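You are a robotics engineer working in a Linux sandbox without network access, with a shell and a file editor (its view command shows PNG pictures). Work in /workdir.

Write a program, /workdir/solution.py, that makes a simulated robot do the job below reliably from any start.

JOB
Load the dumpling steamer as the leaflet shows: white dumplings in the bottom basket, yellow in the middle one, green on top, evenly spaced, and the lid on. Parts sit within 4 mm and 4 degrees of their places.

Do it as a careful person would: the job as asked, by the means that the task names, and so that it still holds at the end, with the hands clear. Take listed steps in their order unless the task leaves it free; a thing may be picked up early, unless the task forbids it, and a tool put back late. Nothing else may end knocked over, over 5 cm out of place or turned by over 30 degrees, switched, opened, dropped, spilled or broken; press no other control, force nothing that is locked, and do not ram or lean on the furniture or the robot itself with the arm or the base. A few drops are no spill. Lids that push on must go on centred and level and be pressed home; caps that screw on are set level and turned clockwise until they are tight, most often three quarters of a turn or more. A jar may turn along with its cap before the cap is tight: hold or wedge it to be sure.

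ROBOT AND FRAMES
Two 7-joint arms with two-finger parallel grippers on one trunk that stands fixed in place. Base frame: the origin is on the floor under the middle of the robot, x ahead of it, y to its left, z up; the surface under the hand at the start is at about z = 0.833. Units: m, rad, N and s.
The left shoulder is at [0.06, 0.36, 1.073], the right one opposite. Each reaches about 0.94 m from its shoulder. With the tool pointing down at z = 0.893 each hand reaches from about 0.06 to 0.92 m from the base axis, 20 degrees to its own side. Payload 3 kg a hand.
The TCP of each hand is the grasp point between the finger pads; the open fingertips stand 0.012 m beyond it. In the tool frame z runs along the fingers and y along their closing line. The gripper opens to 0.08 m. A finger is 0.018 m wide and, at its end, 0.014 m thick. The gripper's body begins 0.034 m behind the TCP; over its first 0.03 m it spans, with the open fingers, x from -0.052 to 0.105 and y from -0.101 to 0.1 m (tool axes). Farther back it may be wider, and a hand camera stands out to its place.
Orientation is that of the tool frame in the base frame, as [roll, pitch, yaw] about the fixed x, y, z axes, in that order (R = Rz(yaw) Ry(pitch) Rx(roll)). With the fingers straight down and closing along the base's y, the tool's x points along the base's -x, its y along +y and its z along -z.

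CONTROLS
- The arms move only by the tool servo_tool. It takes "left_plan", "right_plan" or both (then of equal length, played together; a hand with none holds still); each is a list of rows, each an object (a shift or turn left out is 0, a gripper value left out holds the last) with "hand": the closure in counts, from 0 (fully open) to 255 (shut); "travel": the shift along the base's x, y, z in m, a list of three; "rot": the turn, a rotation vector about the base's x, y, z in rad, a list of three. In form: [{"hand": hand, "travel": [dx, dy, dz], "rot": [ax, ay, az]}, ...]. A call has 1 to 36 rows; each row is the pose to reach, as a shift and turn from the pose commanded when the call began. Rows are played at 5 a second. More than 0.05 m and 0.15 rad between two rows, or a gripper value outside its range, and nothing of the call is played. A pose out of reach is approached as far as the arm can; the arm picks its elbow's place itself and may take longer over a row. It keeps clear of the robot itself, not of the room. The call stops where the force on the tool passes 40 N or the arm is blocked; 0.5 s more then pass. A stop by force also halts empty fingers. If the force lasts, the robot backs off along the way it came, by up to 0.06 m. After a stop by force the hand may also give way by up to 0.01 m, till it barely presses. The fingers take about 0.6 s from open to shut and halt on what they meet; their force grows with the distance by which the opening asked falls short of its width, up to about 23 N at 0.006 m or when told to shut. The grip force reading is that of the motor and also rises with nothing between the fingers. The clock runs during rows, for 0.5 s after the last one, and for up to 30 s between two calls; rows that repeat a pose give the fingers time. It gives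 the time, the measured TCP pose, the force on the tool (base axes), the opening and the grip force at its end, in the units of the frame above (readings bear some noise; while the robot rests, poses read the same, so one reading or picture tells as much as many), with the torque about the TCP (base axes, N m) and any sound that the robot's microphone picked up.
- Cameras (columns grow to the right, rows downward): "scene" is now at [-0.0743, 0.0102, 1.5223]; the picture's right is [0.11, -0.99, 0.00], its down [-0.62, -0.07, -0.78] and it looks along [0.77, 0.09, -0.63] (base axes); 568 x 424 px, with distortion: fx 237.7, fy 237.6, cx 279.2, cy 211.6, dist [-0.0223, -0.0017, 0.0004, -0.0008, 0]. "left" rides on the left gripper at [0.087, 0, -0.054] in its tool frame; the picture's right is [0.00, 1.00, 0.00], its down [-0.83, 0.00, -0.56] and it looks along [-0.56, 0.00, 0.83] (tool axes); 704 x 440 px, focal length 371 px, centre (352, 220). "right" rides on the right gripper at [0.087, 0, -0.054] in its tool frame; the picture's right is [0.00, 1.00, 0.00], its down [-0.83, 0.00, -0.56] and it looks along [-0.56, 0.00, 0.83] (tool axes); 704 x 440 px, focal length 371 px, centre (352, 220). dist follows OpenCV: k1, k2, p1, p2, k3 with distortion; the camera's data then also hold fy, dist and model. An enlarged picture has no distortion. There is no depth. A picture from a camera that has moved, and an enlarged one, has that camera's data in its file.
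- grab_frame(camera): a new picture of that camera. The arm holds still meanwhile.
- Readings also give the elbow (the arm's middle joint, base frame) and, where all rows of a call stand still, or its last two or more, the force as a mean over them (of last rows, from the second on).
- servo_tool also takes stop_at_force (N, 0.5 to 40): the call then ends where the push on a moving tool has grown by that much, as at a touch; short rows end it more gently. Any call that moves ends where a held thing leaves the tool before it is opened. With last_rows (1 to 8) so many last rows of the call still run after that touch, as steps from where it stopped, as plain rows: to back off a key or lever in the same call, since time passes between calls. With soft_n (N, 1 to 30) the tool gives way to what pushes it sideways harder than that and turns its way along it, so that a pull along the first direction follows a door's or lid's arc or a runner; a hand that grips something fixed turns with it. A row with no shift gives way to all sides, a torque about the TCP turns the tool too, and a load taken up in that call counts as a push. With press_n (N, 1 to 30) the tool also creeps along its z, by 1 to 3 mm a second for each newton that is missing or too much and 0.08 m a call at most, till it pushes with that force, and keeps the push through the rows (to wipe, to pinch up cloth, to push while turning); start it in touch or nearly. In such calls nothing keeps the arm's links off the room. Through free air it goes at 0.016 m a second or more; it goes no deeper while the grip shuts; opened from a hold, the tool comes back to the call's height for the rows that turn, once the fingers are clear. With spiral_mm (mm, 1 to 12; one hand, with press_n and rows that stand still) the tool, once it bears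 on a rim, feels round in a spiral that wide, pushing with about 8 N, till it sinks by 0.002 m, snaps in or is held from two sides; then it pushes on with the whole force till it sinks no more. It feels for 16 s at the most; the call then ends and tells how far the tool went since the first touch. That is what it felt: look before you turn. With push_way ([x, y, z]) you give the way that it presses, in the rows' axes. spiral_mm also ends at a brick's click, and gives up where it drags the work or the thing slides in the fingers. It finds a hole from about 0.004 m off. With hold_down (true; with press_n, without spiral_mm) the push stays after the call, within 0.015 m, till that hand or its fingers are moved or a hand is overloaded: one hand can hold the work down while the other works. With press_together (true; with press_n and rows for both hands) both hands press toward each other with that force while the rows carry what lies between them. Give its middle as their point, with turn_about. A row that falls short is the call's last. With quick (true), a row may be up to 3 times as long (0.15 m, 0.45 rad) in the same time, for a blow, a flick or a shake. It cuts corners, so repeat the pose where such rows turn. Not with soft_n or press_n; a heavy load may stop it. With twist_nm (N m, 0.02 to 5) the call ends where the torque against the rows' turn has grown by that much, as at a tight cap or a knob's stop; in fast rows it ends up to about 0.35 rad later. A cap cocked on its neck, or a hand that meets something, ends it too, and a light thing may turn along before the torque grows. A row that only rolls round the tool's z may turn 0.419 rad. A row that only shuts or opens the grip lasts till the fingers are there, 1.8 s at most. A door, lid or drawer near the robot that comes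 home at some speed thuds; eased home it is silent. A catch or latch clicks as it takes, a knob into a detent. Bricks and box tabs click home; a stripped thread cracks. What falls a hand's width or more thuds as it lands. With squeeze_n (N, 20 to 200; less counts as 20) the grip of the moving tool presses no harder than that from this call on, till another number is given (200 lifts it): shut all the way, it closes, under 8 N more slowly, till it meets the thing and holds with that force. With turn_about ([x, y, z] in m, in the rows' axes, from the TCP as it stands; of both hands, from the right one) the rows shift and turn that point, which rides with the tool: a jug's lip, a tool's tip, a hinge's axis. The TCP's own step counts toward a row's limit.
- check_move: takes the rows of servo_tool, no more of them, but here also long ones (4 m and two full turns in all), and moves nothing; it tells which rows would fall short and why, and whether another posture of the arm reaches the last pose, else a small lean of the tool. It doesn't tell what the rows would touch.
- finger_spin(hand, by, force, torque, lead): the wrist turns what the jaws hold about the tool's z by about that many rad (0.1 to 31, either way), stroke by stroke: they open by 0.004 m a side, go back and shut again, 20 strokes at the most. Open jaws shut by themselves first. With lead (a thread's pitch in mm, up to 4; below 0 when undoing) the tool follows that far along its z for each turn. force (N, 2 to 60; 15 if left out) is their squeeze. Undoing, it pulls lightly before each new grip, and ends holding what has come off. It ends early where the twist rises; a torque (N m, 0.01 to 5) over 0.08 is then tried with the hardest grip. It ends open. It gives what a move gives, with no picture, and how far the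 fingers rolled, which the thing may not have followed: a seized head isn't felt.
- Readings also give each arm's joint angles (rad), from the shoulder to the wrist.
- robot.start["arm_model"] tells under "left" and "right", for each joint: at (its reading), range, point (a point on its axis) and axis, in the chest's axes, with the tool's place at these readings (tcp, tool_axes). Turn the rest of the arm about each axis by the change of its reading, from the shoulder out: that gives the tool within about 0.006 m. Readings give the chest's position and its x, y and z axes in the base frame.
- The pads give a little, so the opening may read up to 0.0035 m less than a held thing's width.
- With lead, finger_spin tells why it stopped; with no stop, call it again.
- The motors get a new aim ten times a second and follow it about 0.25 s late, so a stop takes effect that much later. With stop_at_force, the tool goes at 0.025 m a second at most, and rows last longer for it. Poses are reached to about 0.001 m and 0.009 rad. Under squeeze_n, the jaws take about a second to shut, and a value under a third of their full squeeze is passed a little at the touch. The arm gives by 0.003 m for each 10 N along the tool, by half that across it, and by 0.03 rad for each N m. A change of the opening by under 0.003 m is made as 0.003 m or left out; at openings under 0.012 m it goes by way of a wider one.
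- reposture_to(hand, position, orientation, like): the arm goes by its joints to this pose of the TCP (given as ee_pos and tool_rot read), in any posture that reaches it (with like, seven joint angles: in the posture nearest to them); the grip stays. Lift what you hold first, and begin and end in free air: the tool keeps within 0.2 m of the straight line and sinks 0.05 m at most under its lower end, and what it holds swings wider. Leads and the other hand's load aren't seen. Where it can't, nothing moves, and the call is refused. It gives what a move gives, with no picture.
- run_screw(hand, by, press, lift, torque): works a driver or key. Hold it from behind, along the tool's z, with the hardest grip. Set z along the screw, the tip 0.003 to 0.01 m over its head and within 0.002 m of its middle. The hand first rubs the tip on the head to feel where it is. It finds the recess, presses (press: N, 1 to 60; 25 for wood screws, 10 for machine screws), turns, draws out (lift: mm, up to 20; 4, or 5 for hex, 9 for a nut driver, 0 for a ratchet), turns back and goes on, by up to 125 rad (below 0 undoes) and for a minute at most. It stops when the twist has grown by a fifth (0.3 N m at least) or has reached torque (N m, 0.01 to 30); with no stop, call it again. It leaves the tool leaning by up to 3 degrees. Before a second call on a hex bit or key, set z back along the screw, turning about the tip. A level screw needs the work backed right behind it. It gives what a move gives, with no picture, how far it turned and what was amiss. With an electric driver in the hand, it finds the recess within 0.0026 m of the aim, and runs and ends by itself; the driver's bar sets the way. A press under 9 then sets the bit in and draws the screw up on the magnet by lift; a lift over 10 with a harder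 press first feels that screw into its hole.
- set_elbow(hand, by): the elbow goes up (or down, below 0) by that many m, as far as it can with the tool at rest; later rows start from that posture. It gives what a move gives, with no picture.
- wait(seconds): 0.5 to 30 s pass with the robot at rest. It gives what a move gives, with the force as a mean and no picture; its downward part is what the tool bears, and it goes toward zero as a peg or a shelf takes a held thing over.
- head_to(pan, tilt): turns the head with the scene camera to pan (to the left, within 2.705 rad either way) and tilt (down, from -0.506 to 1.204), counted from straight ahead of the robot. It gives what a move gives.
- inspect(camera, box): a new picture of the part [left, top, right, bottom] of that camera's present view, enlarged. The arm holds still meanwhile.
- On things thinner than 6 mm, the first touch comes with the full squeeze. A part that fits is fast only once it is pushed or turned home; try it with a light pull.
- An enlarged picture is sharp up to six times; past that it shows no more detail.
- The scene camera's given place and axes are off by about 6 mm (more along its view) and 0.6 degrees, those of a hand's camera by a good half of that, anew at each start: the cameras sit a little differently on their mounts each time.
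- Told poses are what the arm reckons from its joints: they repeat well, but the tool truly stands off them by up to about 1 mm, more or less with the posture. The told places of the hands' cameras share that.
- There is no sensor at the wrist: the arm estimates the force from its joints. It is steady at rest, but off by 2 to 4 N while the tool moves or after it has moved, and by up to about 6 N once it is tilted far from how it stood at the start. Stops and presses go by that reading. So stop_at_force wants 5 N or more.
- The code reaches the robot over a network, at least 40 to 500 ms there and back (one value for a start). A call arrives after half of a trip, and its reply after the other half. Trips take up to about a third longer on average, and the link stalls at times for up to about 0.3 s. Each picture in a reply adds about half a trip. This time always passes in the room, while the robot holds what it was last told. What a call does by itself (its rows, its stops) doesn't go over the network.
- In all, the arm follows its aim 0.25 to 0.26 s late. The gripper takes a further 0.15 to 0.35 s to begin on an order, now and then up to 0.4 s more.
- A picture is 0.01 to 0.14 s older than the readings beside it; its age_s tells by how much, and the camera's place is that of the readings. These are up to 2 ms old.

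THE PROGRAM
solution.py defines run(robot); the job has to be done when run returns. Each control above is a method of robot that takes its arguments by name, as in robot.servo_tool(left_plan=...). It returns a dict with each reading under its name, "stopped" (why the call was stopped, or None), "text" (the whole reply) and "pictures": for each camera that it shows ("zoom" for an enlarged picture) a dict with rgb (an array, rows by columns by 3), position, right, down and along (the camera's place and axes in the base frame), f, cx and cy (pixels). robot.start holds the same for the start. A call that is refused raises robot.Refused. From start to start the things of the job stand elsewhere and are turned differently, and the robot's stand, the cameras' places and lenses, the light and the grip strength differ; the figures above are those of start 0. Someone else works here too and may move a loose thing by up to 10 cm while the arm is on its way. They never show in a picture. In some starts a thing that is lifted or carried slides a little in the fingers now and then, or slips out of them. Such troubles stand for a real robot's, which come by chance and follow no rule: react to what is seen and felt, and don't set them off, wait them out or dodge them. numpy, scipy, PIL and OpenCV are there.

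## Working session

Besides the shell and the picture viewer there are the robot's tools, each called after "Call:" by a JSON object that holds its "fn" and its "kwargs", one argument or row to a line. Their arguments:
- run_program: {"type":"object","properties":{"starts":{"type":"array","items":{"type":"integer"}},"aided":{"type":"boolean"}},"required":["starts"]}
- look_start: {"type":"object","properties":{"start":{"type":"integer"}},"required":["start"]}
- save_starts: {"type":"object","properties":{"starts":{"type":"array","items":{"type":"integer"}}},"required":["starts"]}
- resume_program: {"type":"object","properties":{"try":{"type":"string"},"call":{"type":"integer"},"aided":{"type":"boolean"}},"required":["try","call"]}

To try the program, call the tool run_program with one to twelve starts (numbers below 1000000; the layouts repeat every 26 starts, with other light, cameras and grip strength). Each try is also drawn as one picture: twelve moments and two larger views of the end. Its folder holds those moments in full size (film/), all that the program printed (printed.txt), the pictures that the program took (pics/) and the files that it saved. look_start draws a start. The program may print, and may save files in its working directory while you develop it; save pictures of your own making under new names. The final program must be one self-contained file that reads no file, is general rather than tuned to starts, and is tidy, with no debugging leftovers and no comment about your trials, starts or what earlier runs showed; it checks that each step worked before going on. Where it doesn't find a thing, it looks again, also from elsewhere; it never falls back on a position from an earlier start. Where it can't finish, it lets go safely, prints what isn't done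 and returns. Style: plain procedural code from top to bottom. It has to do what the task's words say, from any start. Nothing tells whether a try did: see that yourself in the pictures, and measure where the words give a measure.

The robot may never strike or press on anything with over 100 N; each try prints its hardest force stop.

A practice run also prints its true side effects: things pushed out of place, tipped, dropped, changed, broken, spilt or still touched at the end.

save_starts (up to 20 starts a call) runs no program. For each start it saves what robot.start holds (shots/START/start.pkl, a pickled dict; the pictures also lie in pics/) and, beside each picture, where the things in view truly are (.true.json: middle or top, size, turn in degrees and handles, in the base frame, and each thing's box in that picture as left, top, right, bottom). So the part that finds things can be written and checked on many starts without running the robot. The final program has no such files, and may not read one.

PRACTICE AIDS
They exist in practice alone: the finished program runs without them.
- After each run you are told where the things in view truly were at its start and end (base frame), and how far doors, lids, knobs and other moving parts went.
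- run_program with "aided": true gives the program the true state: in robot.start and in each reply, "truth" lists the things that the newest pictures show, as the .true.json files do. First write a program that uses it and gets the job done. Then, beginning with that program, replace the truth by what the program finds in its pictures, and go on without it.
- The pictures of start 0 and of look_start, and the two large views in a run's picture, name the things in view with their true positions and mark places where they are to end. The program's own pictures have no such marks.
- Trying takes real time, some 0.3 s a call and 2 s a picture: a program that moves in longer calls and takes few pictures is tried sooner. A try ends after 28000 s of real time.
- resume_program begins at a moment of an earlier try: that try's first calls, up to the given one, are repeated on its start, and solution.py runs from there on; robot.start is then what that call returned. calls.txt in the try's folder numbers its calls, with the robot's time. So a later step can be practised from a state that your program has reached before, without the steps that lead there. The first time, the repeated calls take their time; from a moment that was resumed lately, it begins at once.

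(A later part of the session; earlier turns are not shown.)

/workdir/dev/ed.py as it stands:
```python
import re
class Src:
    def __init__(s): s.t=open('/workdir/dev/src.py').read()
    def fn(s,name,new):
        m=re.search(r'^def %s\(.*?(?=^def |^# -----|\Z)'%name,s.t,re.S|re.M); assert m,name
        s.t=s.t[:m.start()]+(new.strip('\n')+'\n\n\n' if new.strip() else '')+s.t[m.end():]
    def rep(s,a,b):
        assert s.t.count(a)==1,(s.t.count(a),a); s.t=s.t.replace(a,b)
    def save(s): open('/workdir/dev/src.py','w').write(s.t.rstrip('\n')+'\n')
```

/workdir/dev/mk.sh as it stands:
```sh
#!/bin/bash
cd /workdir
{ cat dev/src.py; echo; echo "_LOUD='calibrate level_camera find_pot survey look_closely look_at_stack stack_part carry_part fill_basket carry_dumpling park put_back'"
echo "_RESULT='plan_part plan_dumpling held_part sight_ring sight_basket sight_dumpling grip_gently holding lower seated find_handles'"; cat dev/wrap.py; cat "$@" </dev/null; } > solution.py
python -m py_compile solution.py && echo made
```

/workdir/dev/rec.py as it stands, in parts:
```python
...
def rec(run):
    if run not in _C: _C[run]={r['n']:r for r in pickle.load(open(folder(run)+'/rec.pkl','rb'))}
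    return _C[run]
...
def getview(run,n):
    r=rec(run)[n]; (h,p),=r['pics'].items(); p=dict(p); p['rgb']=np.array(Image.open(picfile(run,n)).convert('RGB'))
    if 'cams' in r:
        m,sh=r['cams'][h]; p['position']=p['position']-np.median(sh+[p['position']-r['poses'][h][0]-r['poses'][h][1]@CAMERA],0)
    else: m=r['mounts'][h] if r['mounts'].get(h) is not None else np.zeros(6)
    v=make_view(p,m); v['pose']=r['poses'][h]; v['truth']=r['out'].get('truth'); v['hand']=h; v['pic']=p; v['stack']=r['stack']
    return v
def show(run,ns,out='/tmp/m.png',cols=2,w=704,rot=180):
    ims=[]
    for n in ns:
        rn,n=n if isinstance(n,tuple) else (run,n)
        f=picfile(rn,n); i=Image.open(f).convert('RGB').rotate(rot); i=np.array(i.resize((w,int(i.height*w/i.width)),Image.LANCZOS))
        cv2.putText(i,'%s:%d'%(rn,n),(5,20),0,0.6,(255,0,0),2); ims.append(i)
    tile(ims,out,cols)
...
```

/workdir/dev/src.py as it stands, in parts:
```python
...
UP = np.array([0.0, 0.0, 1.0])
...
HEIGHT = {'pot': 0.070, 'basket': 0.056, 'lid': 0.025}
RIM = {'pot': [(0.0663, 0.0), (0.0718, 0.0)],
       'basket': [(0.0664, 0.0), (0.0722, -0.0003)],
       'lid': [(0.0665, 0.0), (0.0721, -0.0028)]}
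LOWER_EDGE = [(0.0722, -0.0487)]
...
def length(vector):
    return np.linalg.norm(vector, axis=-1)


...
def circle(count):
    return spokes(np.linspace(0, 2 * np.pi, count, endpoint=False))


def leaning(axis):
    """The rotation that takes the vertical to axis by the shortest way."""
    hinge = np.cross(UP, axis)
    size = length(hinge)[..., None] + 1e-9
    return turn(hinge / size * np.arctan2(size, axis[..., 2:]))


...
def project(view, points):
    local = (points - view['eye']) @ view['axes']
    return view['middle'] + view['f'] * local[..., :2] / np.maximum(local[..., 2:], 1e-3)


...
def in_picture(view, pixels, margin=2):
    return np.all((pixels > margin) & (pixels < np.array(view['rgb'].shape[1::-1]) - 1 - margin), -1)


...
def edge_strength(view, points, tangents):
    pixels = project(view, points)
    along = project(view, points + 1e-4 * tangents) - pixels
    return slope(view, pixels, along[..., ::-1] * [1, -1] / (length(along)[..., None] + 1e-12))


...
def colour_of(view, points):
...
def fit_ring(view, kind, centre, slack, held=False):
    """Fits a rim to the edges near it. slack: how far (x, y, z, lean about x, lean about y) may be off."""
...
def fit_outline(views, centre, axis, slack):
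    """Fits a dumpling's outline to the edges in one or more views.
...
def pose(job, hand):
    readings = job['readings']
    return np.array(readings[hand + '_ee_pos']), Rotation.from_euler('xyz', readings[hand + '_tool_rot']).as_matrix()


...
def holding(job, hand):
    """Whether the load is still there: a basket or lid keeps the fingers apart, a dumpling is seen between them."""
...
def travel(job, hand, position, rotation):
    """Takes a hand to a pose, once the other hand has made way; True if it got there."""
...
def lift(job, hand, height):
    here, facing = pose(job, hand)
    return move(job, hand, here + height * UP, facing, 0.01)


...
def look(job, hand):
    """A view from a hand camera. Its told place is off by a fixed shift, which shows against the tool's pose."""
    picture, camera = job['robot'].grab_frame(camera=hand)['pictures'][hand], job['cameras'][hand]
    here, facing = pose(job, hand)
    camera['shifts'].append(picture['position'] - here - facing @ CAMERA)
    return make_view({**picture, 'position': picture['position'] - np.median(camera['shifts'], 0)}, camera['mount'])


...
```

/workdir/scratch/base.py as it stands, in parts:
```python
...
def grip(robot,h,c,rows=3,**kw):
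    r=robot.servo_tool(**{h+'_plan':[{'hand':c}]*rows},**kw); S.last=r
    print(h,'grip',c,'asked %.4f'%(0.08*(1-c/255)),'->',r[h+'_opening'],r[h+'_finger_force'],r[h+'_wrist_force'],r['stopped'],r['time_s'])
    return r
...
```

```bash
cd /workdir/dev; export OMP_NUM_THREADS=1 OPENBLAS_NUM_THREADS=1; cat > t48.py <<'E'
from rec import *
for run in sys.argv[1:]:
    for n,r in rec(run).items():
        if r['pics'] and r['stack'][-1]=='held_part':
            v=getview(run,n); here,facing=v['pose']
            T=min([t for t in v['truth'] if 'bamboo' in t['name']],key=lambda t:length(np.array(t['centre'])+0.028*UP-here)+(0.1 if t['centre'][2]<here[2]-0.06 else 0))
            kind='lid' if 'lid' in T['name'] else 'basket'
            c=np.r_[T['centre'][:2],T['centre'][2]+(0.028 if kind=='basket' else 0.004)]
            nominal=np.r_[c[:2],here[2]+0.0137] if kind=='basket' else c
            fits=[fit_ring(v,kind,nominal-sag*UP,[0.003,0.003,0.004,0.04,0.04],True) for sag in np.arange(0,0.025,0.004)]
            print(run,n,kind[:3],'true sag %4.1f tilt %d |'%((nominal-c)[2]*1e3,T['tilt']),' '.join('%5.1f:%.2f'%((nominal-f['centre'])[2]*1e3,f['support']) for f in fits))
E
python t48.py 024_15 024_19 024_24 024_22 024_4 024_17
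```

```text
024_15 57 bas true sag 19.5 tilt 0 |   0.0:0.00   4.6:0.25   8.8:0.25  11.3:0.34  20.7:0.47  21.0:0.47  21.0:0.48
024_15 62 bas true sag 20.1 tilt 1 |   0.0:0.00   4.4:0.23  11.6:0.16  15.1:0.30  17.6:0.38  20.0:0.47  20.2:0.45
024_15 175 bas true sag -0.2 tilt 0 |   0.0:0.00   1.5:0.30   6.9:0.22   9.8:0.32  14.6:0.29  21.6:0.31  23.4:0.28
024_15 320 bas true sag  4.3 tilt 1 |   2.9:0.29   3.7:0.34   9.4:0.23  14.7:0.35  18.3:0.36  21.8:0.32  22.3:0.33
024_15 431 lid true sag  0.0 tilt 0 |   0.2:0.66   2.7:0.45   7.5:0.23  12.6:0.42  14.7:0.47  19.7:0.38  22.3:0.24
024_19 56 bas true sag  0.9 tilt 1 |  -0.8:0.40   1.4:0.29   2.9:0.27   9.1:0.31  18.6:0.33  20.2:0.35  25.0:0.38
024_19 219 bas true sag  0.5 tilt 1 |  -1.3:0.38   0.6:0.39   8.5:0.28  11.7:0.33  11.6:0.31  21.8:0.39  26.2:0.31
024_19 238 bas true sag  1.8 tilt 0 |  -0.5:0.37  -0.1:0.38   7.4:0.24   9.7:0.28  12.4:0.32  20.1:0.38  24.4:0.31
024_19 410 bas true sag -1.3 tilt 0 |  -3.7:0.40   3.6:0.28   9.4:0.33   8.7:0.34  17.4:0.33  18.7:0.36  24.8:0.30
024_19 572 lid true sag  0.0 tilt 0 |   1.8:0.60   1.8:0.60   1.8:0.60   8.6:0.52  17.2:0.19  19.0:0.27  26.5:0.25
024_24 55 bas true sag  0.7 tilt 1 |  -1.8:0.42  -0.8:0.43   8.2:0.28  11.6:0.38  20.7:0.40  21.2:0.39  22.9:0.42
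024_24 166 bas true sag  0.4 tilt 1 |  -1.5:0.39   4.5:0.33   5.4:0.34   7.8:0.33  19.0:0.35  19.4:0.36  23.1:0.38
024_24 278 bas true sag  0.0 tilt 1 |  -1.9:0.41  -1.3:0.42   5.6:0.21   9.3:0.33  12.5:0.36  20.2:0.33  23.1:0.34
024_24 389 lid true sag  0.0 tilt 0 |   0.6:0.62   0.6:0.62   6.9:0.53  11.7:0.38  15.1:0.33  19.7:0.21  21.4:0.17
024_22 57 bas true sag -0.9 tilt 0 |  -1.4:0.42  -0.4:0.42   6.9:0.25  12.2:0.34  16.4:0.36  18.3:0.37  21.9:0.33
024_22 171 bas true sag  0.6 tilt 1 |  -0.9:0.38   4.9:0.26   4.9:0.31   9.0:0.34  15.6:0.33  20.2:0.29  22.8:0.25
024_22 314 bas true sag  0.5 tilt 0 |  -0.5:0.41  -0.1:0.40   6.3:0.28   9.4:0.32  17.9:0.30  18.6:0.32  21.4:0.33
024_22 453 lid true sag  0.0 tilt 0 |   0.6:0.70   2.3:0.49   8.1:0.28  12.7:0.43  15.4:0.47  17.1:0.41  24.3:0.38
024_4 56 bas true sag  0.3 tilt 0 |  -1.2:0.38  -0.8:0.38   5.3:0.23   7.7:0.24  18.4:0.35  21.3:0.38  23.9:0.41
024_4 197 bas true sag  0.6 tilt 1 |  -1.0:0.36   2.2:0.24   8.1:0.25  10.6:0.30  10.1:0.32  20.9:0.35  22.6:0.33
024_4 310 bas true sag  0.5 tilt 0 |  -0.9:0.36   5.0:0.28   7.4:0.28  12.3:0.25  13.5:0.35  19.7:0.30  21.8:0.29
024_4 424 lid true sag  0.0 tilt 0 |   0.9:0.65   0.9:0.65   2.6:0.53   7.8:0.53  13.9:0.33  20.5:0.20  21.9:0.19
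024_4 445 lid true sag  0.0 tilt 0 |   1.1:0.75   1.2:0.78   4.2:0.47  10.5:0.41  15.4:0.33  19.8:0.31  25.2:0.36
024_17 56 bas true sag  0.5 tilt 1 |  -1.2:0.40  -0.2:0.41   5.4:0.28  12.5:0.35  18.7:0.37  20.1:0.38  22.3:0.42
024_17 169 bas true sag  0.0 tilt 0 |  -1.2:0.40   4.0:0.28   8.6:0.29   5.9:0.21  18.3:0.36  19.0:0.33  23.6:0.38
024_17 282 bas true sag  1.0 tilt 1 |  -1.0:0.40  -0.8:0.41  10.4:0.30  11.5:0.33  13.5:0.35  20.5:0.38  23.2:0.39
024_17 393 lid true sag  0.0 tilt 1 |   0.7:0.71   2.9:0.48   8.0:0.31  12.8:0.41  15.6:0.40  18.0:0.40  22.2:0.32
```

```bash
cd /workdir/dev; export OMP_NUM_THREADS=1 OPENBLAS_NUM_THREADS=1; cat > t49.py <<'E'
from rec import *
def plain(view,kind,centre,axis,eps):
    out=circle(120)@leaning(axis).T; tan=np.cross(axis,out)
    S=[]
    for radius,height in RIM[kind]+(LOWER_EDGE if kind=='basket' else []):
        p=(centre+radius*out+height*axis)[None]
        a=edge_strength(view,p,tan[None])[0]
        ok=in_picture(view,project(view,p))[0]&((p[0]-view['eye'])@view['axes'][:,2]>0.01)
        if height<-0.02: ok&=out@(view['eye']-centre)>0.078
        S.append((a**2/(a**2+eps**2))[ok].mean() if ok.any() else 0)
    return S
cases=[]
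for run in sys.argv[1:]:
    for n,r in rec(run).items():
        if r['pics'] and r['stack'][-1]=='held_part':
            v=getview(run,n); here,facing=v['pose']
            T=min([t for t in v['truth'] if 'bamboo' in t['name']],key=lambda t:length(np.array(t['centre'])+0.028*UP-here)+(0.1 if t['centre'][2]<here[2]-0.06 else 0))
            kind='lid' if 'lid' in T['name'] else 'basket'
            c=np.r_[T['centre'][:2],T['centre'][2]+(0.028 if kind=='basket' else 0.004)]
            nominal=np.r_[c[:2],here[2]+0.0137] if kind=='basket' else c
            fits=[fit_ring(v,kind,nominal-sag*UP,[0.003,0.003,0.004,0.04,0.04],True) for sag in np.arange(0,0.025,0.004)]
            print(run,n,kind[:3],'%4.1f |'%((nominal-c)[2]*1e3),' '.join('%4.1f:%s'%((nominal-f['centre'])[2]*1e3,'/'.join('%02d'%(100*s) for s in plain(v,kind,f['centre'],f['axis'],0.04))) for f in fits))
E
python t49.py 024_15 024_19 024_24 024_22 024_4 024_17; python - <<'E'
from rec import *
show('024_15',[175,320,('024_19',410),('024_24',55)],cols=2,w=704)
E
```

```text
024_15 57 bas 19.5 |  0.0:33/28/14  4.6:34/38/73  8.8:30/35/80 11.3:29/65/72 20.7:82/72/92 21.0:83/73/93 21.0:82/73/93
024_15 62 bas 20.1 |  0.0:26/34/17  4.4:26/42/66 11.6:25/44/56 15.1:36/49/70 17.6:85/65/95 20.0:85/75/94 20.2:85/74/94
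024_15 175 bas -0.2 |  0.0:38/88/69  1.5:60/14/76  6.9:75/19/62  9.8:17/88/65 14.6:15/85/66 21.6:34/28/68 23.4:13/29/82
024_15 320 bas  4.3 |  2.9:56/42/87  3.7:82/37/89  9.4:32/17/59 14.7:12/80/70 18.3:14/85/69 21.8:39/18/85 22.3:42/22/87
024_15 431 lid  0.0 |  0.2:50/67  2.7:31/45  7.5:22/25 12.6:22/38 14.7:33/47 19.7:25/37 22.3:23/33
024_19 56 bas  0.9 | -0.8:90/82/95  1.4:48/23/78  2.9:50/20/73  9.1:20/85/45 18.6:43/25/72 20.2:39/25/75 25.0:19/30/91
024_19 219 bas  0.5 | -1.3:93/69/89  0.6:81/73/87  8.5:56/28/61 11.7:20/88/68 11.6:20/89/68 21.8:46/29/76 26.2:33/25/79
024_19 238 bas  1.8 | -0.5:86/74/89 -0.1:87/71/90  7.4:58/25/60  9.7:20/88/67 12.4:21/68/64 20.1:51/27/81 24.4:39/22/80
024_19 410 bas -1.3 | -3.7:89/61/94  3.6:55/26/62  9.4:18/91/70  8.7:17/92/71 17.4:48/23/76 18.7:45/23/66 24.8:10/25/92
024_19 572 lid  0.0 |  1.8:83/95  1.8:83/95  1.8:83/95  8.6:17/84 17.2:20/22 19.0:31/19 26.5:25/30
024_24 55 bas  0.7 | -1.8:88/67/94 -0.8:91/57/94  8.2:53/20/48 11.6:13/83/53 20.7:40/22/83 21.2:40/21/84 22.9:28/22/84
024_24 166 bas  0.4 | -1.5:88/52/89  4.5:20/87/62  5.4:19/87/66  7.8:22/73/61 19.0:51/29/78 19.4:39/26/66 23.1:37/21/69
024_24 278 bas  0.0 | -1.9:91/68/91 -1.3:88/55/91  5.6:46/26/51  9.3:22/84/64 12.5:17/86/61 20.2:43/22/79 23.1:39/21/77
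024_24 389 lid  0.0 |  0.6:88/96  0.6:87/96  6.9:16/89 11.7:23/50 15.1:22/35 19.7:22/24 21.4:24/21
024_22 57 bas -0.9 | -1.4:68/70/96 -0.4:71/63/95  6.9:56/25/40 12.2:23/82/49 16.4:45/26/75 18.3:45/36/79 21.9:44/27/78
024_22 171 bas  0.6 | -0.9:89/60/89  4.9:64/32/65  4.9:61/29/64  9.0:20/86/67 15.6:47/36/81 20.2:40/32/79 22.8:21/29/89
024_22 314 bas  0.5 | -0.5:87/75/88 -0.1:87/71/88  6.3:67/39/56  9.4:21/82/57 17.9:40/28/71 18.6:48/35/70 21.4:42/27/75
024_22 453 lid  0.0 |  0.6:50/74  2.3:43/49  8.1:15/26 12.7:16/38 15.4:28/53 17.1:23/43 24.3:35/31
024_4 56 bas  0.3 | -1.2:88/66/94 -0.8:89/63/94  5.3:55/34/52  7.7:31/56/56 18.4:34/22/90 21.3:34/24/87 23.9:28/25/87
024_4 197 bas  0.6 | -1.0:72/62/92  2.2:51/23/60  8.1:15/83/63 10.6:12/85/65 10.1:17/68/64 20.9:45/28/82 22.6:45/27/76
024_4 310 bas  0.5 | -0.9:87/67/91  5.0:53/28/56  7.4:54/33/63 12.3:40/39/69 13.5:19/83/73 19.7:36/27/89 21.8:33/26/85
024_4 424 lid  0.0 |  0.9:88/96  0.9:88/96  2.6:68/80  7.8:19/88 13.9:23/47 20.5:24/27 21.9:22/27
024_4 445 lid  0.0 |  1.1:65/83  1.2:74/81  4.2:39/53 10.5:33/36 15.4:20/35 19.8:21/29 25.2:20/32
024_17 56 bas  0.5 | -1.2:78/60/94 -0.2:69/69/94  5.4:45/29/71 12.5:15/76/62 18.7:38/23/80 20.1:39/21/78 22.3:36/23/78
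024_17 169 bas  0.0 | -1.2:91/60/81  4.0:29/59/65  8.6:23/78/62  5.9:55/32/61 18.3:42/26/77 19.0:46/22/79 23.6:29/24/84
024_17 282 bas  1.0 | -1.0:79/63/89 -0.8:81/62/87 10.4:14/80/64 11.5:13/80/64 13.5:12/77/69 20.5:40/20/72 23.2:34/20/82
024_17 393 lid  0.0 |  0.7:47/67  2.9:42/43  8.0:16/24 12.8:23/43 15.6:29/50 18.0:27/45 22.2:21/28
```

View /tmp/m.png

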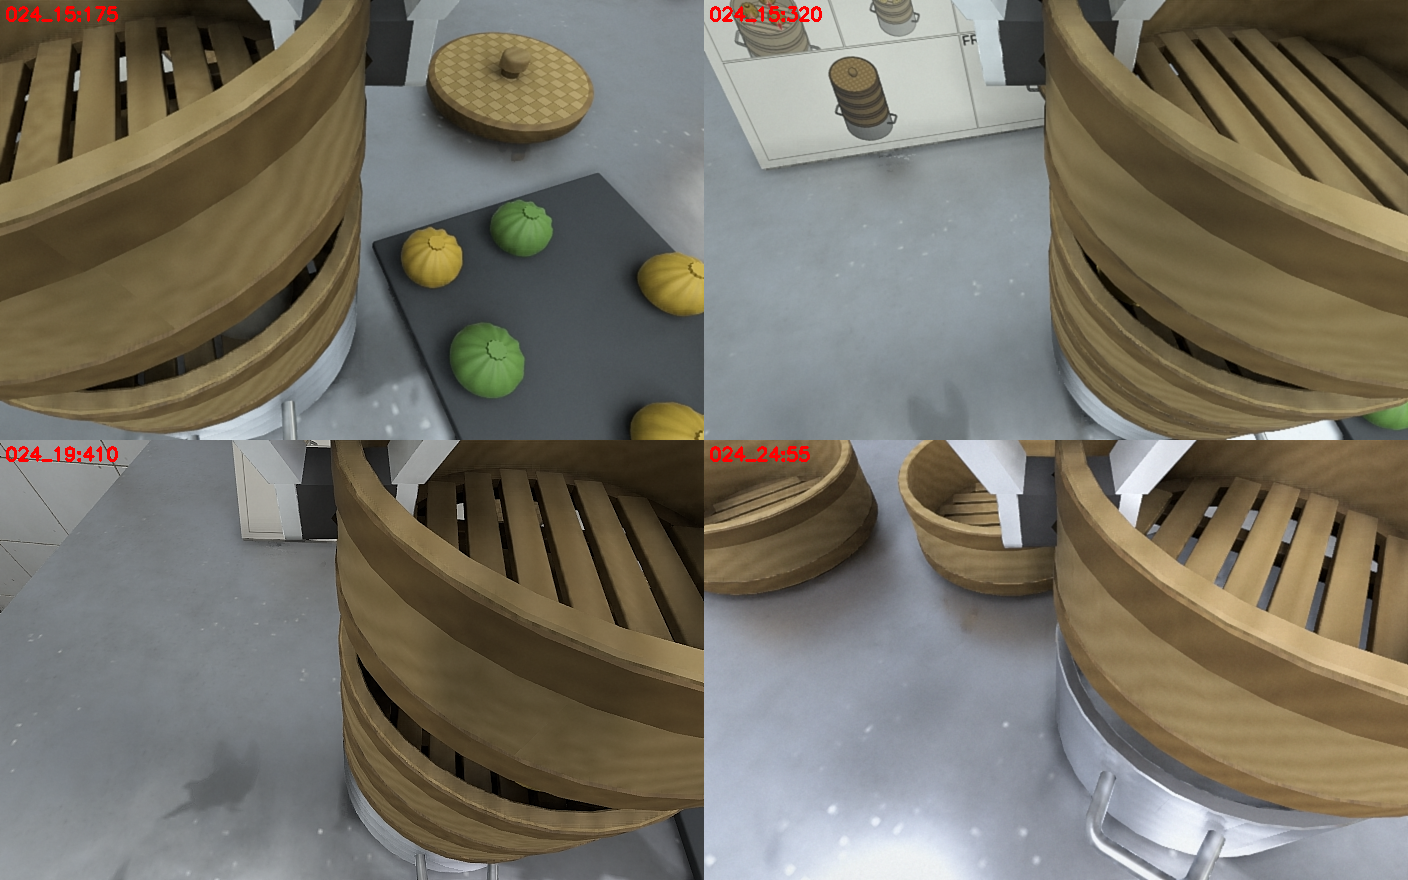

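```bash
cd /workdir; cat > /tmp/e.py <<'E'
import sys; sys.path.insert(0,'/workdir/dev')
from ed import Src
s=Src()
s.rep('''    start = pose = np.r_[centre, 0.0, 0.0]
    groups = [RIM[kind], LOWER_EDGE] if held and kind == 'basket' else [RIM[kind]]
''','''    start = pose = np.r_[centre, 0.0, 0.0]
    groups, count = [RIM[kind]] + [LOWER_EDGE] * (held and kind == 'basket'), 300 if held else 120
''')
s.rep("out, axis = circle(120) @ frame.T, frame[:, 2]","out, axis = circle(count) @ frame.T, frame[:, 2]")
s.rep('''            'support': np.sum(abs(fit.fun[:-5]) < 0.77) / 120}
''','''            'support': np.sum(abs(fit.fun[:-5]) < 0.77) / count}


def plainness(view, ring):
    """How plainly all the edges of a held ring show where a fit has put them: 0 to 1."""
    out, product = circle(300) @ leaning(ring['axis']).T, 1.0
    for radius, height in RIM[ring['kind']] + LOWER_EDGE * (ring['kind'] == 'basket'):
        points = ring['centre'] + radius * out + height * ring['axis']
        power = edge_strength(view, points[None], np.cross(ring['axis'], out))[0] ** 2
        seen = (power > 0) & ((height > -0.02) | (out @ (view['eye'] - ring['centre']) > 0.078))
        product *= np.sum((power / (power + 0.04 ** 2))[seen]) / (seen.sum() + 1)
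    return product
''')
s.fn('held_part','''
def held_part(job, hand, kind, grip):
    """The centre and axis of the held part in the tool frame: those of grip, unless it is seen to have slid or swung."""
    view, (here, facing) = look(job, hand), pose(job, hand)
    fits = [fit_ring(view, kind, here + facing @ grip[0] - sag * UP, [0.002, 0.002, 0.004, 0.03, 0.03], True)
            for sag in np.arange(0, 0.025, 0.004)]
    ring = max(fits, key=lambda fit: plainness(view, fit))
    centre, axis = facing.T @ (ring['centre'] - here), facing.T @ ring['axis']
    sag = (grip[0] - centre) @ grip[1]
    if plainness(view, ring) < 0.25:
        return grip
    return (centre, axis) if length(axis - grip[1]) > 0.05 else (grip[0] - sag * (sag > 0.002) * grip[1], grip[1])
''')
s.rep("""    job['load'] = {'kind': kind, 'ball': np.r_[grip[0] + (0.075 - HEIGHT[kind]) * grip[1], 0.075]}
    if lift(job, hand, 0.02) and holding(job, hand) and travel(job, hand, seat - put @ grip[0] + 0.025 * UP, put):""",
"""    job['load'] = {'kind': kind, 'ball': np.r_[grip[0] + (0.075 - HEIGHT[kind] - SLIDE) * grip[1], 0.075]}
    above = seat - put @ grip[0] + (0.02 + SLIDE) * UP
    if lift(job, hand, 0.02) and holding(job, hand) and travel(job, hand, above, put):""")
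s.rep("for sag in np.arange(0, 0.025, 0.004)]","for sag in np.linspace(0, SLIDE, 7)]")
s.rep("""OPEN = {'dumpling'""","""SLIDE = 0.024
OPEN = {'dumpling'""")
s.rep('''    view = look(job, hand)
    return any(fit_outline([view], here + facing @ load['centre'] - sag * UP, facing @ load['axis'], 0.003)[1] > 0.37
               for sag in (0.0, 0.006))
''','''    view, centre = look(job, hand), here + facing @ load['centre']
    return (colour_of(view, centre + 0.012 * circle(24) @ view['axes'].T) == load['kind']
            or any(fit_outline([view], centre - sag * UP, facing @ load['axis'], 0.003)[1] > 0.37 for sag in (0.0, 0.006)))
''')
s.save()
E
python /tmp/e.py; cd dev; export OMP_NUM_THREADS=1 OPENBLAS_NUM_THREADS=1; cat > t50.py <<'E'
from rec import *
import time
for run in sys.argv[1:]:
    for n,r in rec(run).items():
        if r['pics'] and r['stack'][-1]=='held_part':
            v=getview(run,n); here,facing=v['pose']
            T=min([t for t in v['truth'] if 'bamboo' in t['name']],key=lambda t:length(np.array(t['centre'])+0.028*UP-here)+(0.1 if t['centre'][2]<here[2]-0.06 else 0))
            kind='lid' if 'lid' in T['name'] else 'basket'
            c=np.r_[T['centre'][:2],T['centre'][2]+(0.028 if kind=='basket' else 0.004)]
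            nominal=np.r_[c[:2],here[2]+0.0137] if kind=='basket' else c
            t0=time.time()
            fits=[fit_ring(v,kind,nominal-sag*UP,[0.002,0.002,0.004,0.03,0.03],True) for sag in np.linspace(0,SLIDE,7)]
            print(run,n,kind[:3],'%4.1f t%d |'%((nominal-c)[2]*1e3,T['tilt']),' '.join('%4.1f/%.1f:%.2f'%((nominal-f['centre'])[2]*1e3,np.degrees(np.arccos(f['axis'][2])),plainness(v,f)) for f in fits),'%.1fs'%(time.time()-t0))
E
python t50.py 024_15 024_19 024_24 024_22 024_4 024_17 024_8 024_9 024_10 024_14
```

```text
024_15 57 bas 19.5 t0 | -0.1/2.4:0.06  5.9/1.8:0.05 16.7/3.5:0.16 11.1/1.0:0.12 20.9/0.9:0.53 21.0/0.9:0.54 21.0/1.0:0.53 0.5s
024_15 62 bas 20.1 t1 |  0.6/2.4:0.04  3.7/2.3:0.06 16.5/3.5:0.16 16.2/4.2:0.14 18.0/0.4:0.54 20.2/0.4:0.59 20.1/0.4:0.59 0.5s
024_15 175 bas -0.2 t0 | -1.8/0.9:0.43  0.5/3.5:0.05  5.4/1.8:0.05  9.7/0.5:0.09 12.5/1.4:0.08 20.6/2.2:0.07 20.7/2.3:0.08 0.5s
024_15 320 bas  4.3 t1 |  3.1/0.2:0.28  2.8/1.0:0.29  9.8/1.2:0.03 14.5/2.0:0.06 18.5/2.9:0.07 19.7/1.1:0.07 22.2/0.2:0.07 0.5s
024_15 431 lid  0.0 t0 |  0.2/1.3:0.34  2.4/1.5:0.14  6.9/0.6:0.05 12.6/0.8:0.08 15.2/0.7:0.15 20.2/0.4:0.07 22.9/0.9:0.08 0.5s
024_19 56 bas  0.9 t1 | -1.7/1.3:0.60  0.5/4.0:0.09  3.9/3.2:0.09 13.0/2.0:0.07 18.2/0.9:0.08 18.4/1.6:0.09 24.2/2.5:0.05 0.5s
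024_19 219 bas  0.5 t1 | -1.5/1.8:0.43 -0.3/1.2:0.40  7.6/2.2:0.08 11.5/1.3:0.11 11.9/1.4:0.12 23.3/3.0:0.10 23.7/3.3:0.10 0.5s
024_19 238 bas  1.8 t0 | -1.0/1.4:0.50 -0.5/1.3:0.51  6.6/1.2:0.09 10.5/1.5:0.11  9.7/1.8:0.11 19.8/0.7:0.10 22.7/1.0:0.10 0.5s
024_19 410 bas -1.3 t0 | -3.4/1.2:0.33 -1.6/4.6:0.07  8.8/0.3:0.10 10.3/0.5:0.10 19.1/1.7:0.07 19.7/2.1:0.08 24.3/0.0:0.03 0.6s
024_19 572 lid  0.0 t0 |  1.8/0.1:0.81  1.8/0.1:0.81  1.8/0.1:0.81  8.6/0.3:0.17 17.4/2.3:0.11 18.2/0.4:0.06 26.6/1.3:0.07 0.3s
024_24 55 bas  0.7 t1 | -2.1/1.1:0.54 -1.7/1.0:0.55  7.8/1.1:0.07 10.7/2.1:0.07 21.1/0.6:0.08 21.4/0.7:0.08 23.9/0.6:0.04 0.5s
024_24 166 bas  0.4 t1 | -1.5/0.9:0.41  4.0/1.3:0.04  5.1/2.4:0.11  6.1/2.1:0.10 17.5/0.6:0.10 17.6/0.5:0.10 23.1/1.7:0.06 0.5s
024_24 278 bas  0.0 t1 | -2.2/1.3:0.55 -1.5/1.1:0.55  8.3/2.7:0.10  9.2/0.6:0.11 10.0/0.9:0.12 20.4/1.8:0.08 21.7/2.4:0.07 0.5s
024_24 389 lid  0.0 t0 |  0.6/0.4:0.83  0.6/0.4:0.83  6.9/0.3:0.17  6.9/0.3:0.17 12.9/4.4:0.10 20.8/2.5:0.09 21.4/0.8:0.05 0.4s
024_22 57 bas -0.9 t0 | -1.8/0.8:0.44 -1.4/0.6:0.39  5.4/2.6:0.10 11.3/1.7:0.10 19.8/1.1:0.11 20.1/1.0:0.11 24.1/1.9:0.07 0.5s
024_22 171 bas  0.6 t1 | -1.2/0.4:0.39  4.3/0.7:0.12  5.2/0.7:0.12  8.4/1.7:0.12 17.9/0.9:0.12 16.2/1.2:0.13 20.6/0.5:0.11 0.6s
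024_22 314 bas  0.5 t0 | -0.7/0.5:0.60  4.0/1.9:0.12  6.9/1.5:0.13  6.0/2.0:0.14 15.2/3.2:0.13 18.1/1.3:0.10 22.0/3.1:0.09 0.6s
024_22 453 lid  0.0 t0 |  0.6/1.0:0.37  2.2/1.4:0.22  8.7/1.5:0.07 12.8/1.2:0.07 15.0/0.9:0.14 17.2/2.4:0.11 24.9/1.4:0.12 0.5s
024_4 56 bas  0.3 t0 | -1.3/0.7:0.52 -1.0/0.6:0.53  3.1/3.7:0.11 10.6/3.8:0.09 19.0/1.1:0.07 21.0/1.7:0.07 24.0/1.2:0.06 0.5s
024_4 197 bas  0.6 t1 | -1.6/0.4:0.39  0.7/3.8:0.08  8.3/1.5:0.06  8.4/1.6:0.10  9.0/1.5:0.10 20.2/1.5:0.09 21.1/1.8:0.08 0.6s
024_4 310 bas  0.5 t0 | -1.2/0.5:0.53  5.0/0.9:0.06  8.1/0.6:0.10 10.6/3.3:0.12 12.8/2.5:0.12 19.8/0.6:0.08 24.2/1.6:0.07 0.6s
024_4 424 lid  0.0 t0 |  0.9/0.5:0.84  0.9/0.5:0.84  2.7/4.4:0.53 11.4/6.7:0.14 11.4/6.1:0.15 19.1/1.7:0.09 21.2/1.0:0.07 0.4s
024_4 445 lid  0.0 t0 |  1.1/1.2:0.56  1.2/0.5:0.60  4.1/3.7:0.19 10.8/2.6:0.12 13.3/3.4:0.09 20.1/1.2:0.05 24.6/0.9:0.05 0.5s
024_17 56 bas  0.5 t1 | -1.4/0.9:0.42 -1.2/0.8:0.41  1.2/5.7:0.11 13.2/2.7:0.07 17.4/1.7:0.06 21.3/0.5:0.07 22.7/1.0:0.06 0.5s
024_17 169 bas  0.0 t0 | -1.3/0.4:0.45  4.1/0.8:0.07  9.2/1.0:0.10 11.3/2.1:0.05 16.7/0.3:0.07 19.3/1.1:0.08 23.7/2.4:0.06 0.6s
024_17 282 bas  1.0 t1 | -1.3/0.6:0.40 -1.0/0.5:0.41 11.6/1.6:0.07 12.5/1.8:0.07 12.7/1.9:0.07 20.1/1.2:0.06 22.8/2.1:0.05 0.6s
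024_17 393 lid  0.0 t1 |  0.7/1.2:0.33  2.8/1.2:0.17  8.5/0.8:0.04 12.8/1.0:0.10 15.1/0.7:0.14 17.7/1.8:0.11 24.1/0.6:0.06 0.5s
024_8 56 bas  0.0 t1 | -2.9/1.1:0.51 -1.4/4.3:0.11  9.6/0.1:0.06  9.2/0.3:0.06 19.8/2.2:0.09 20.1/2.2:0.09 25.3/1.4:0.05 0.6s
024_8 74 bas  0.2 t0 | -2.2/1.1:0.50  0.7/4.2:0.13  1.2/4.2:0.12 12.5/1.9:0.07 19.2/0.7:0.09 19.6/0.5:0.09 24.0/1.4:0.05 0.5s
024_8 188 bas  0.1 t1 | -2.1/1.2:0.46  2.2/0.5:0.07  8.4/0.8:0.10  9.2/0.9:0.11 16.9/0.8:0.08 20.4/2.0:0.10 21.7/1.0:0.04 0.6s
024_8 300 bas  0.6 t1 | -1.4/0.9:0.41  0.3/3.7:0.08  8.4/1.9:0.08  9.0/2.2:0.10 12.0/2.1:0.10 17.0/1.1:0.07 14.9/1.6:0.08 0.5s
024_8 412 lid  0.0 t1 |  0.7/0.3:0.38  1.5/1.3:0.34  8.6/1.8:0.10 11.7/0.8:0.08 15.0/1.6:0.17 16.6/2.9:0.17 21.5/1.7:0.07 0.5s
024_9 56 bas  0.9 t1 | -1.0/0.7:0.47 -0.7/0.6:0.48  1.4/4.5:0.12 10.9/1.0:0.06 20.9/0.9:0.07 22.0/1.2:0.07 23.3/1.7:0.07 0.5s
024_9 169 bas  0.8 t1 |  0.1/0.4:0.32  0.3/0.5:0.32  5.3/4.0:0.07 11.0/2.4:0.09  9.9/1.3:0.10 21.8/2.2:0.08 21.9/2.2:0.08 0.5s
024_9 284 bas  0.2 t1 | -0.8/0.6:0.41 -0.7/0.7:0.41  6.6/0.8:0.08 12.0/1.6:0.06  9.6/0.2:0.07 20.3/2.2:0.06 21.0/2.3:0.06 0.5s
024_9 424 lid  0.0 t0 |  0.6/0.4:0.37  2.1/1.3:0.24  8.6/0.8:0.04 12.1/1.1:0.10 14.9/1.2:0.11 16.1/2.9:0.15 24.2/2.0:0.13 0.5s
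024_10 56 bas  1.1 t1 | -2.2/0.8:0.53  0.8/3.8:0.10  0.9/3.7:0.10 12.1/1.9:0.04 23.2/3.2:0.07 20.1/2.3:0.08 24.4/1.4:0.05 0.6s
024_10 169 bas  0.1 t0 | -2.8/0.9:0.49  6.3/1.6:0.07  6.9/3.3:0.09 10.6/0.6:0.10 13.4/3.9:0.07 22.3/2.9:0.08 21.3/2.8:0.08 0.6s
024_10 284 bas  1.6 t1 |  0.6/1.3:0.54  0.8/1.3:0.53  9.1/0.8:0.12  8.9/1.4:0.12 10.4/0.3:0.11 21.6/2.6:0.08 25.6/3.0:0.05 0.5s
024_10 398 lid  0.0 t0 |  0.8/0.4:0.86  0.8/0.4:0.86  0.8/0.5:0.86 11.4/3.3:0.09 11.2/5.9:0.13 18.9/3.4:0.11 21.0/0.9:0.09 0.4s
024_14 56 bas -0.1 t1 | -2.5/1.4:0.52 -1.8/1.0:0.48  6.7/2.3:0.04 13.9/1.9:0.06 18.3/1.1:0.08 21.3/1.8:0.07 21.0/1.6:0.07 0.5s
024_14 168 bas -2.4 t0 | -2.9/0.7:0.45  4.1/0.9:0.07  6.7/2.1:0.11  9.1/1.7:0.09 19.2/1.5:0.09 20.8/1.7:0.09 23.5/2.2:0.04 0.6s
024_14 283 bas  0.4 t1 | -1.2/1.0:0.37 -0.8/0.9:0.39  8.8/0.3:0.06  8.5/0.4:0.07 16.2/3.7:0.06 20.6/2.1:0.07 21.1/2.2:0.07 0.5s
024_14 423 lid  0.0 t0 |  0.1/0.3:0.85  0.1/0.3:0.85  7.1/0.2:0.15  7.1/0.3:0.14 16.0/0.3:0.06 20.3/0.9:0.06 24.8/0.3:0.04 0.3s
```

```bash
cd /workdir; sed -i 's/if plainness(view, ring) < 0.25:/if plainness(view, ring) < 0.2:/' dev/src.py; dev/mk.sh
```

```text
made
```

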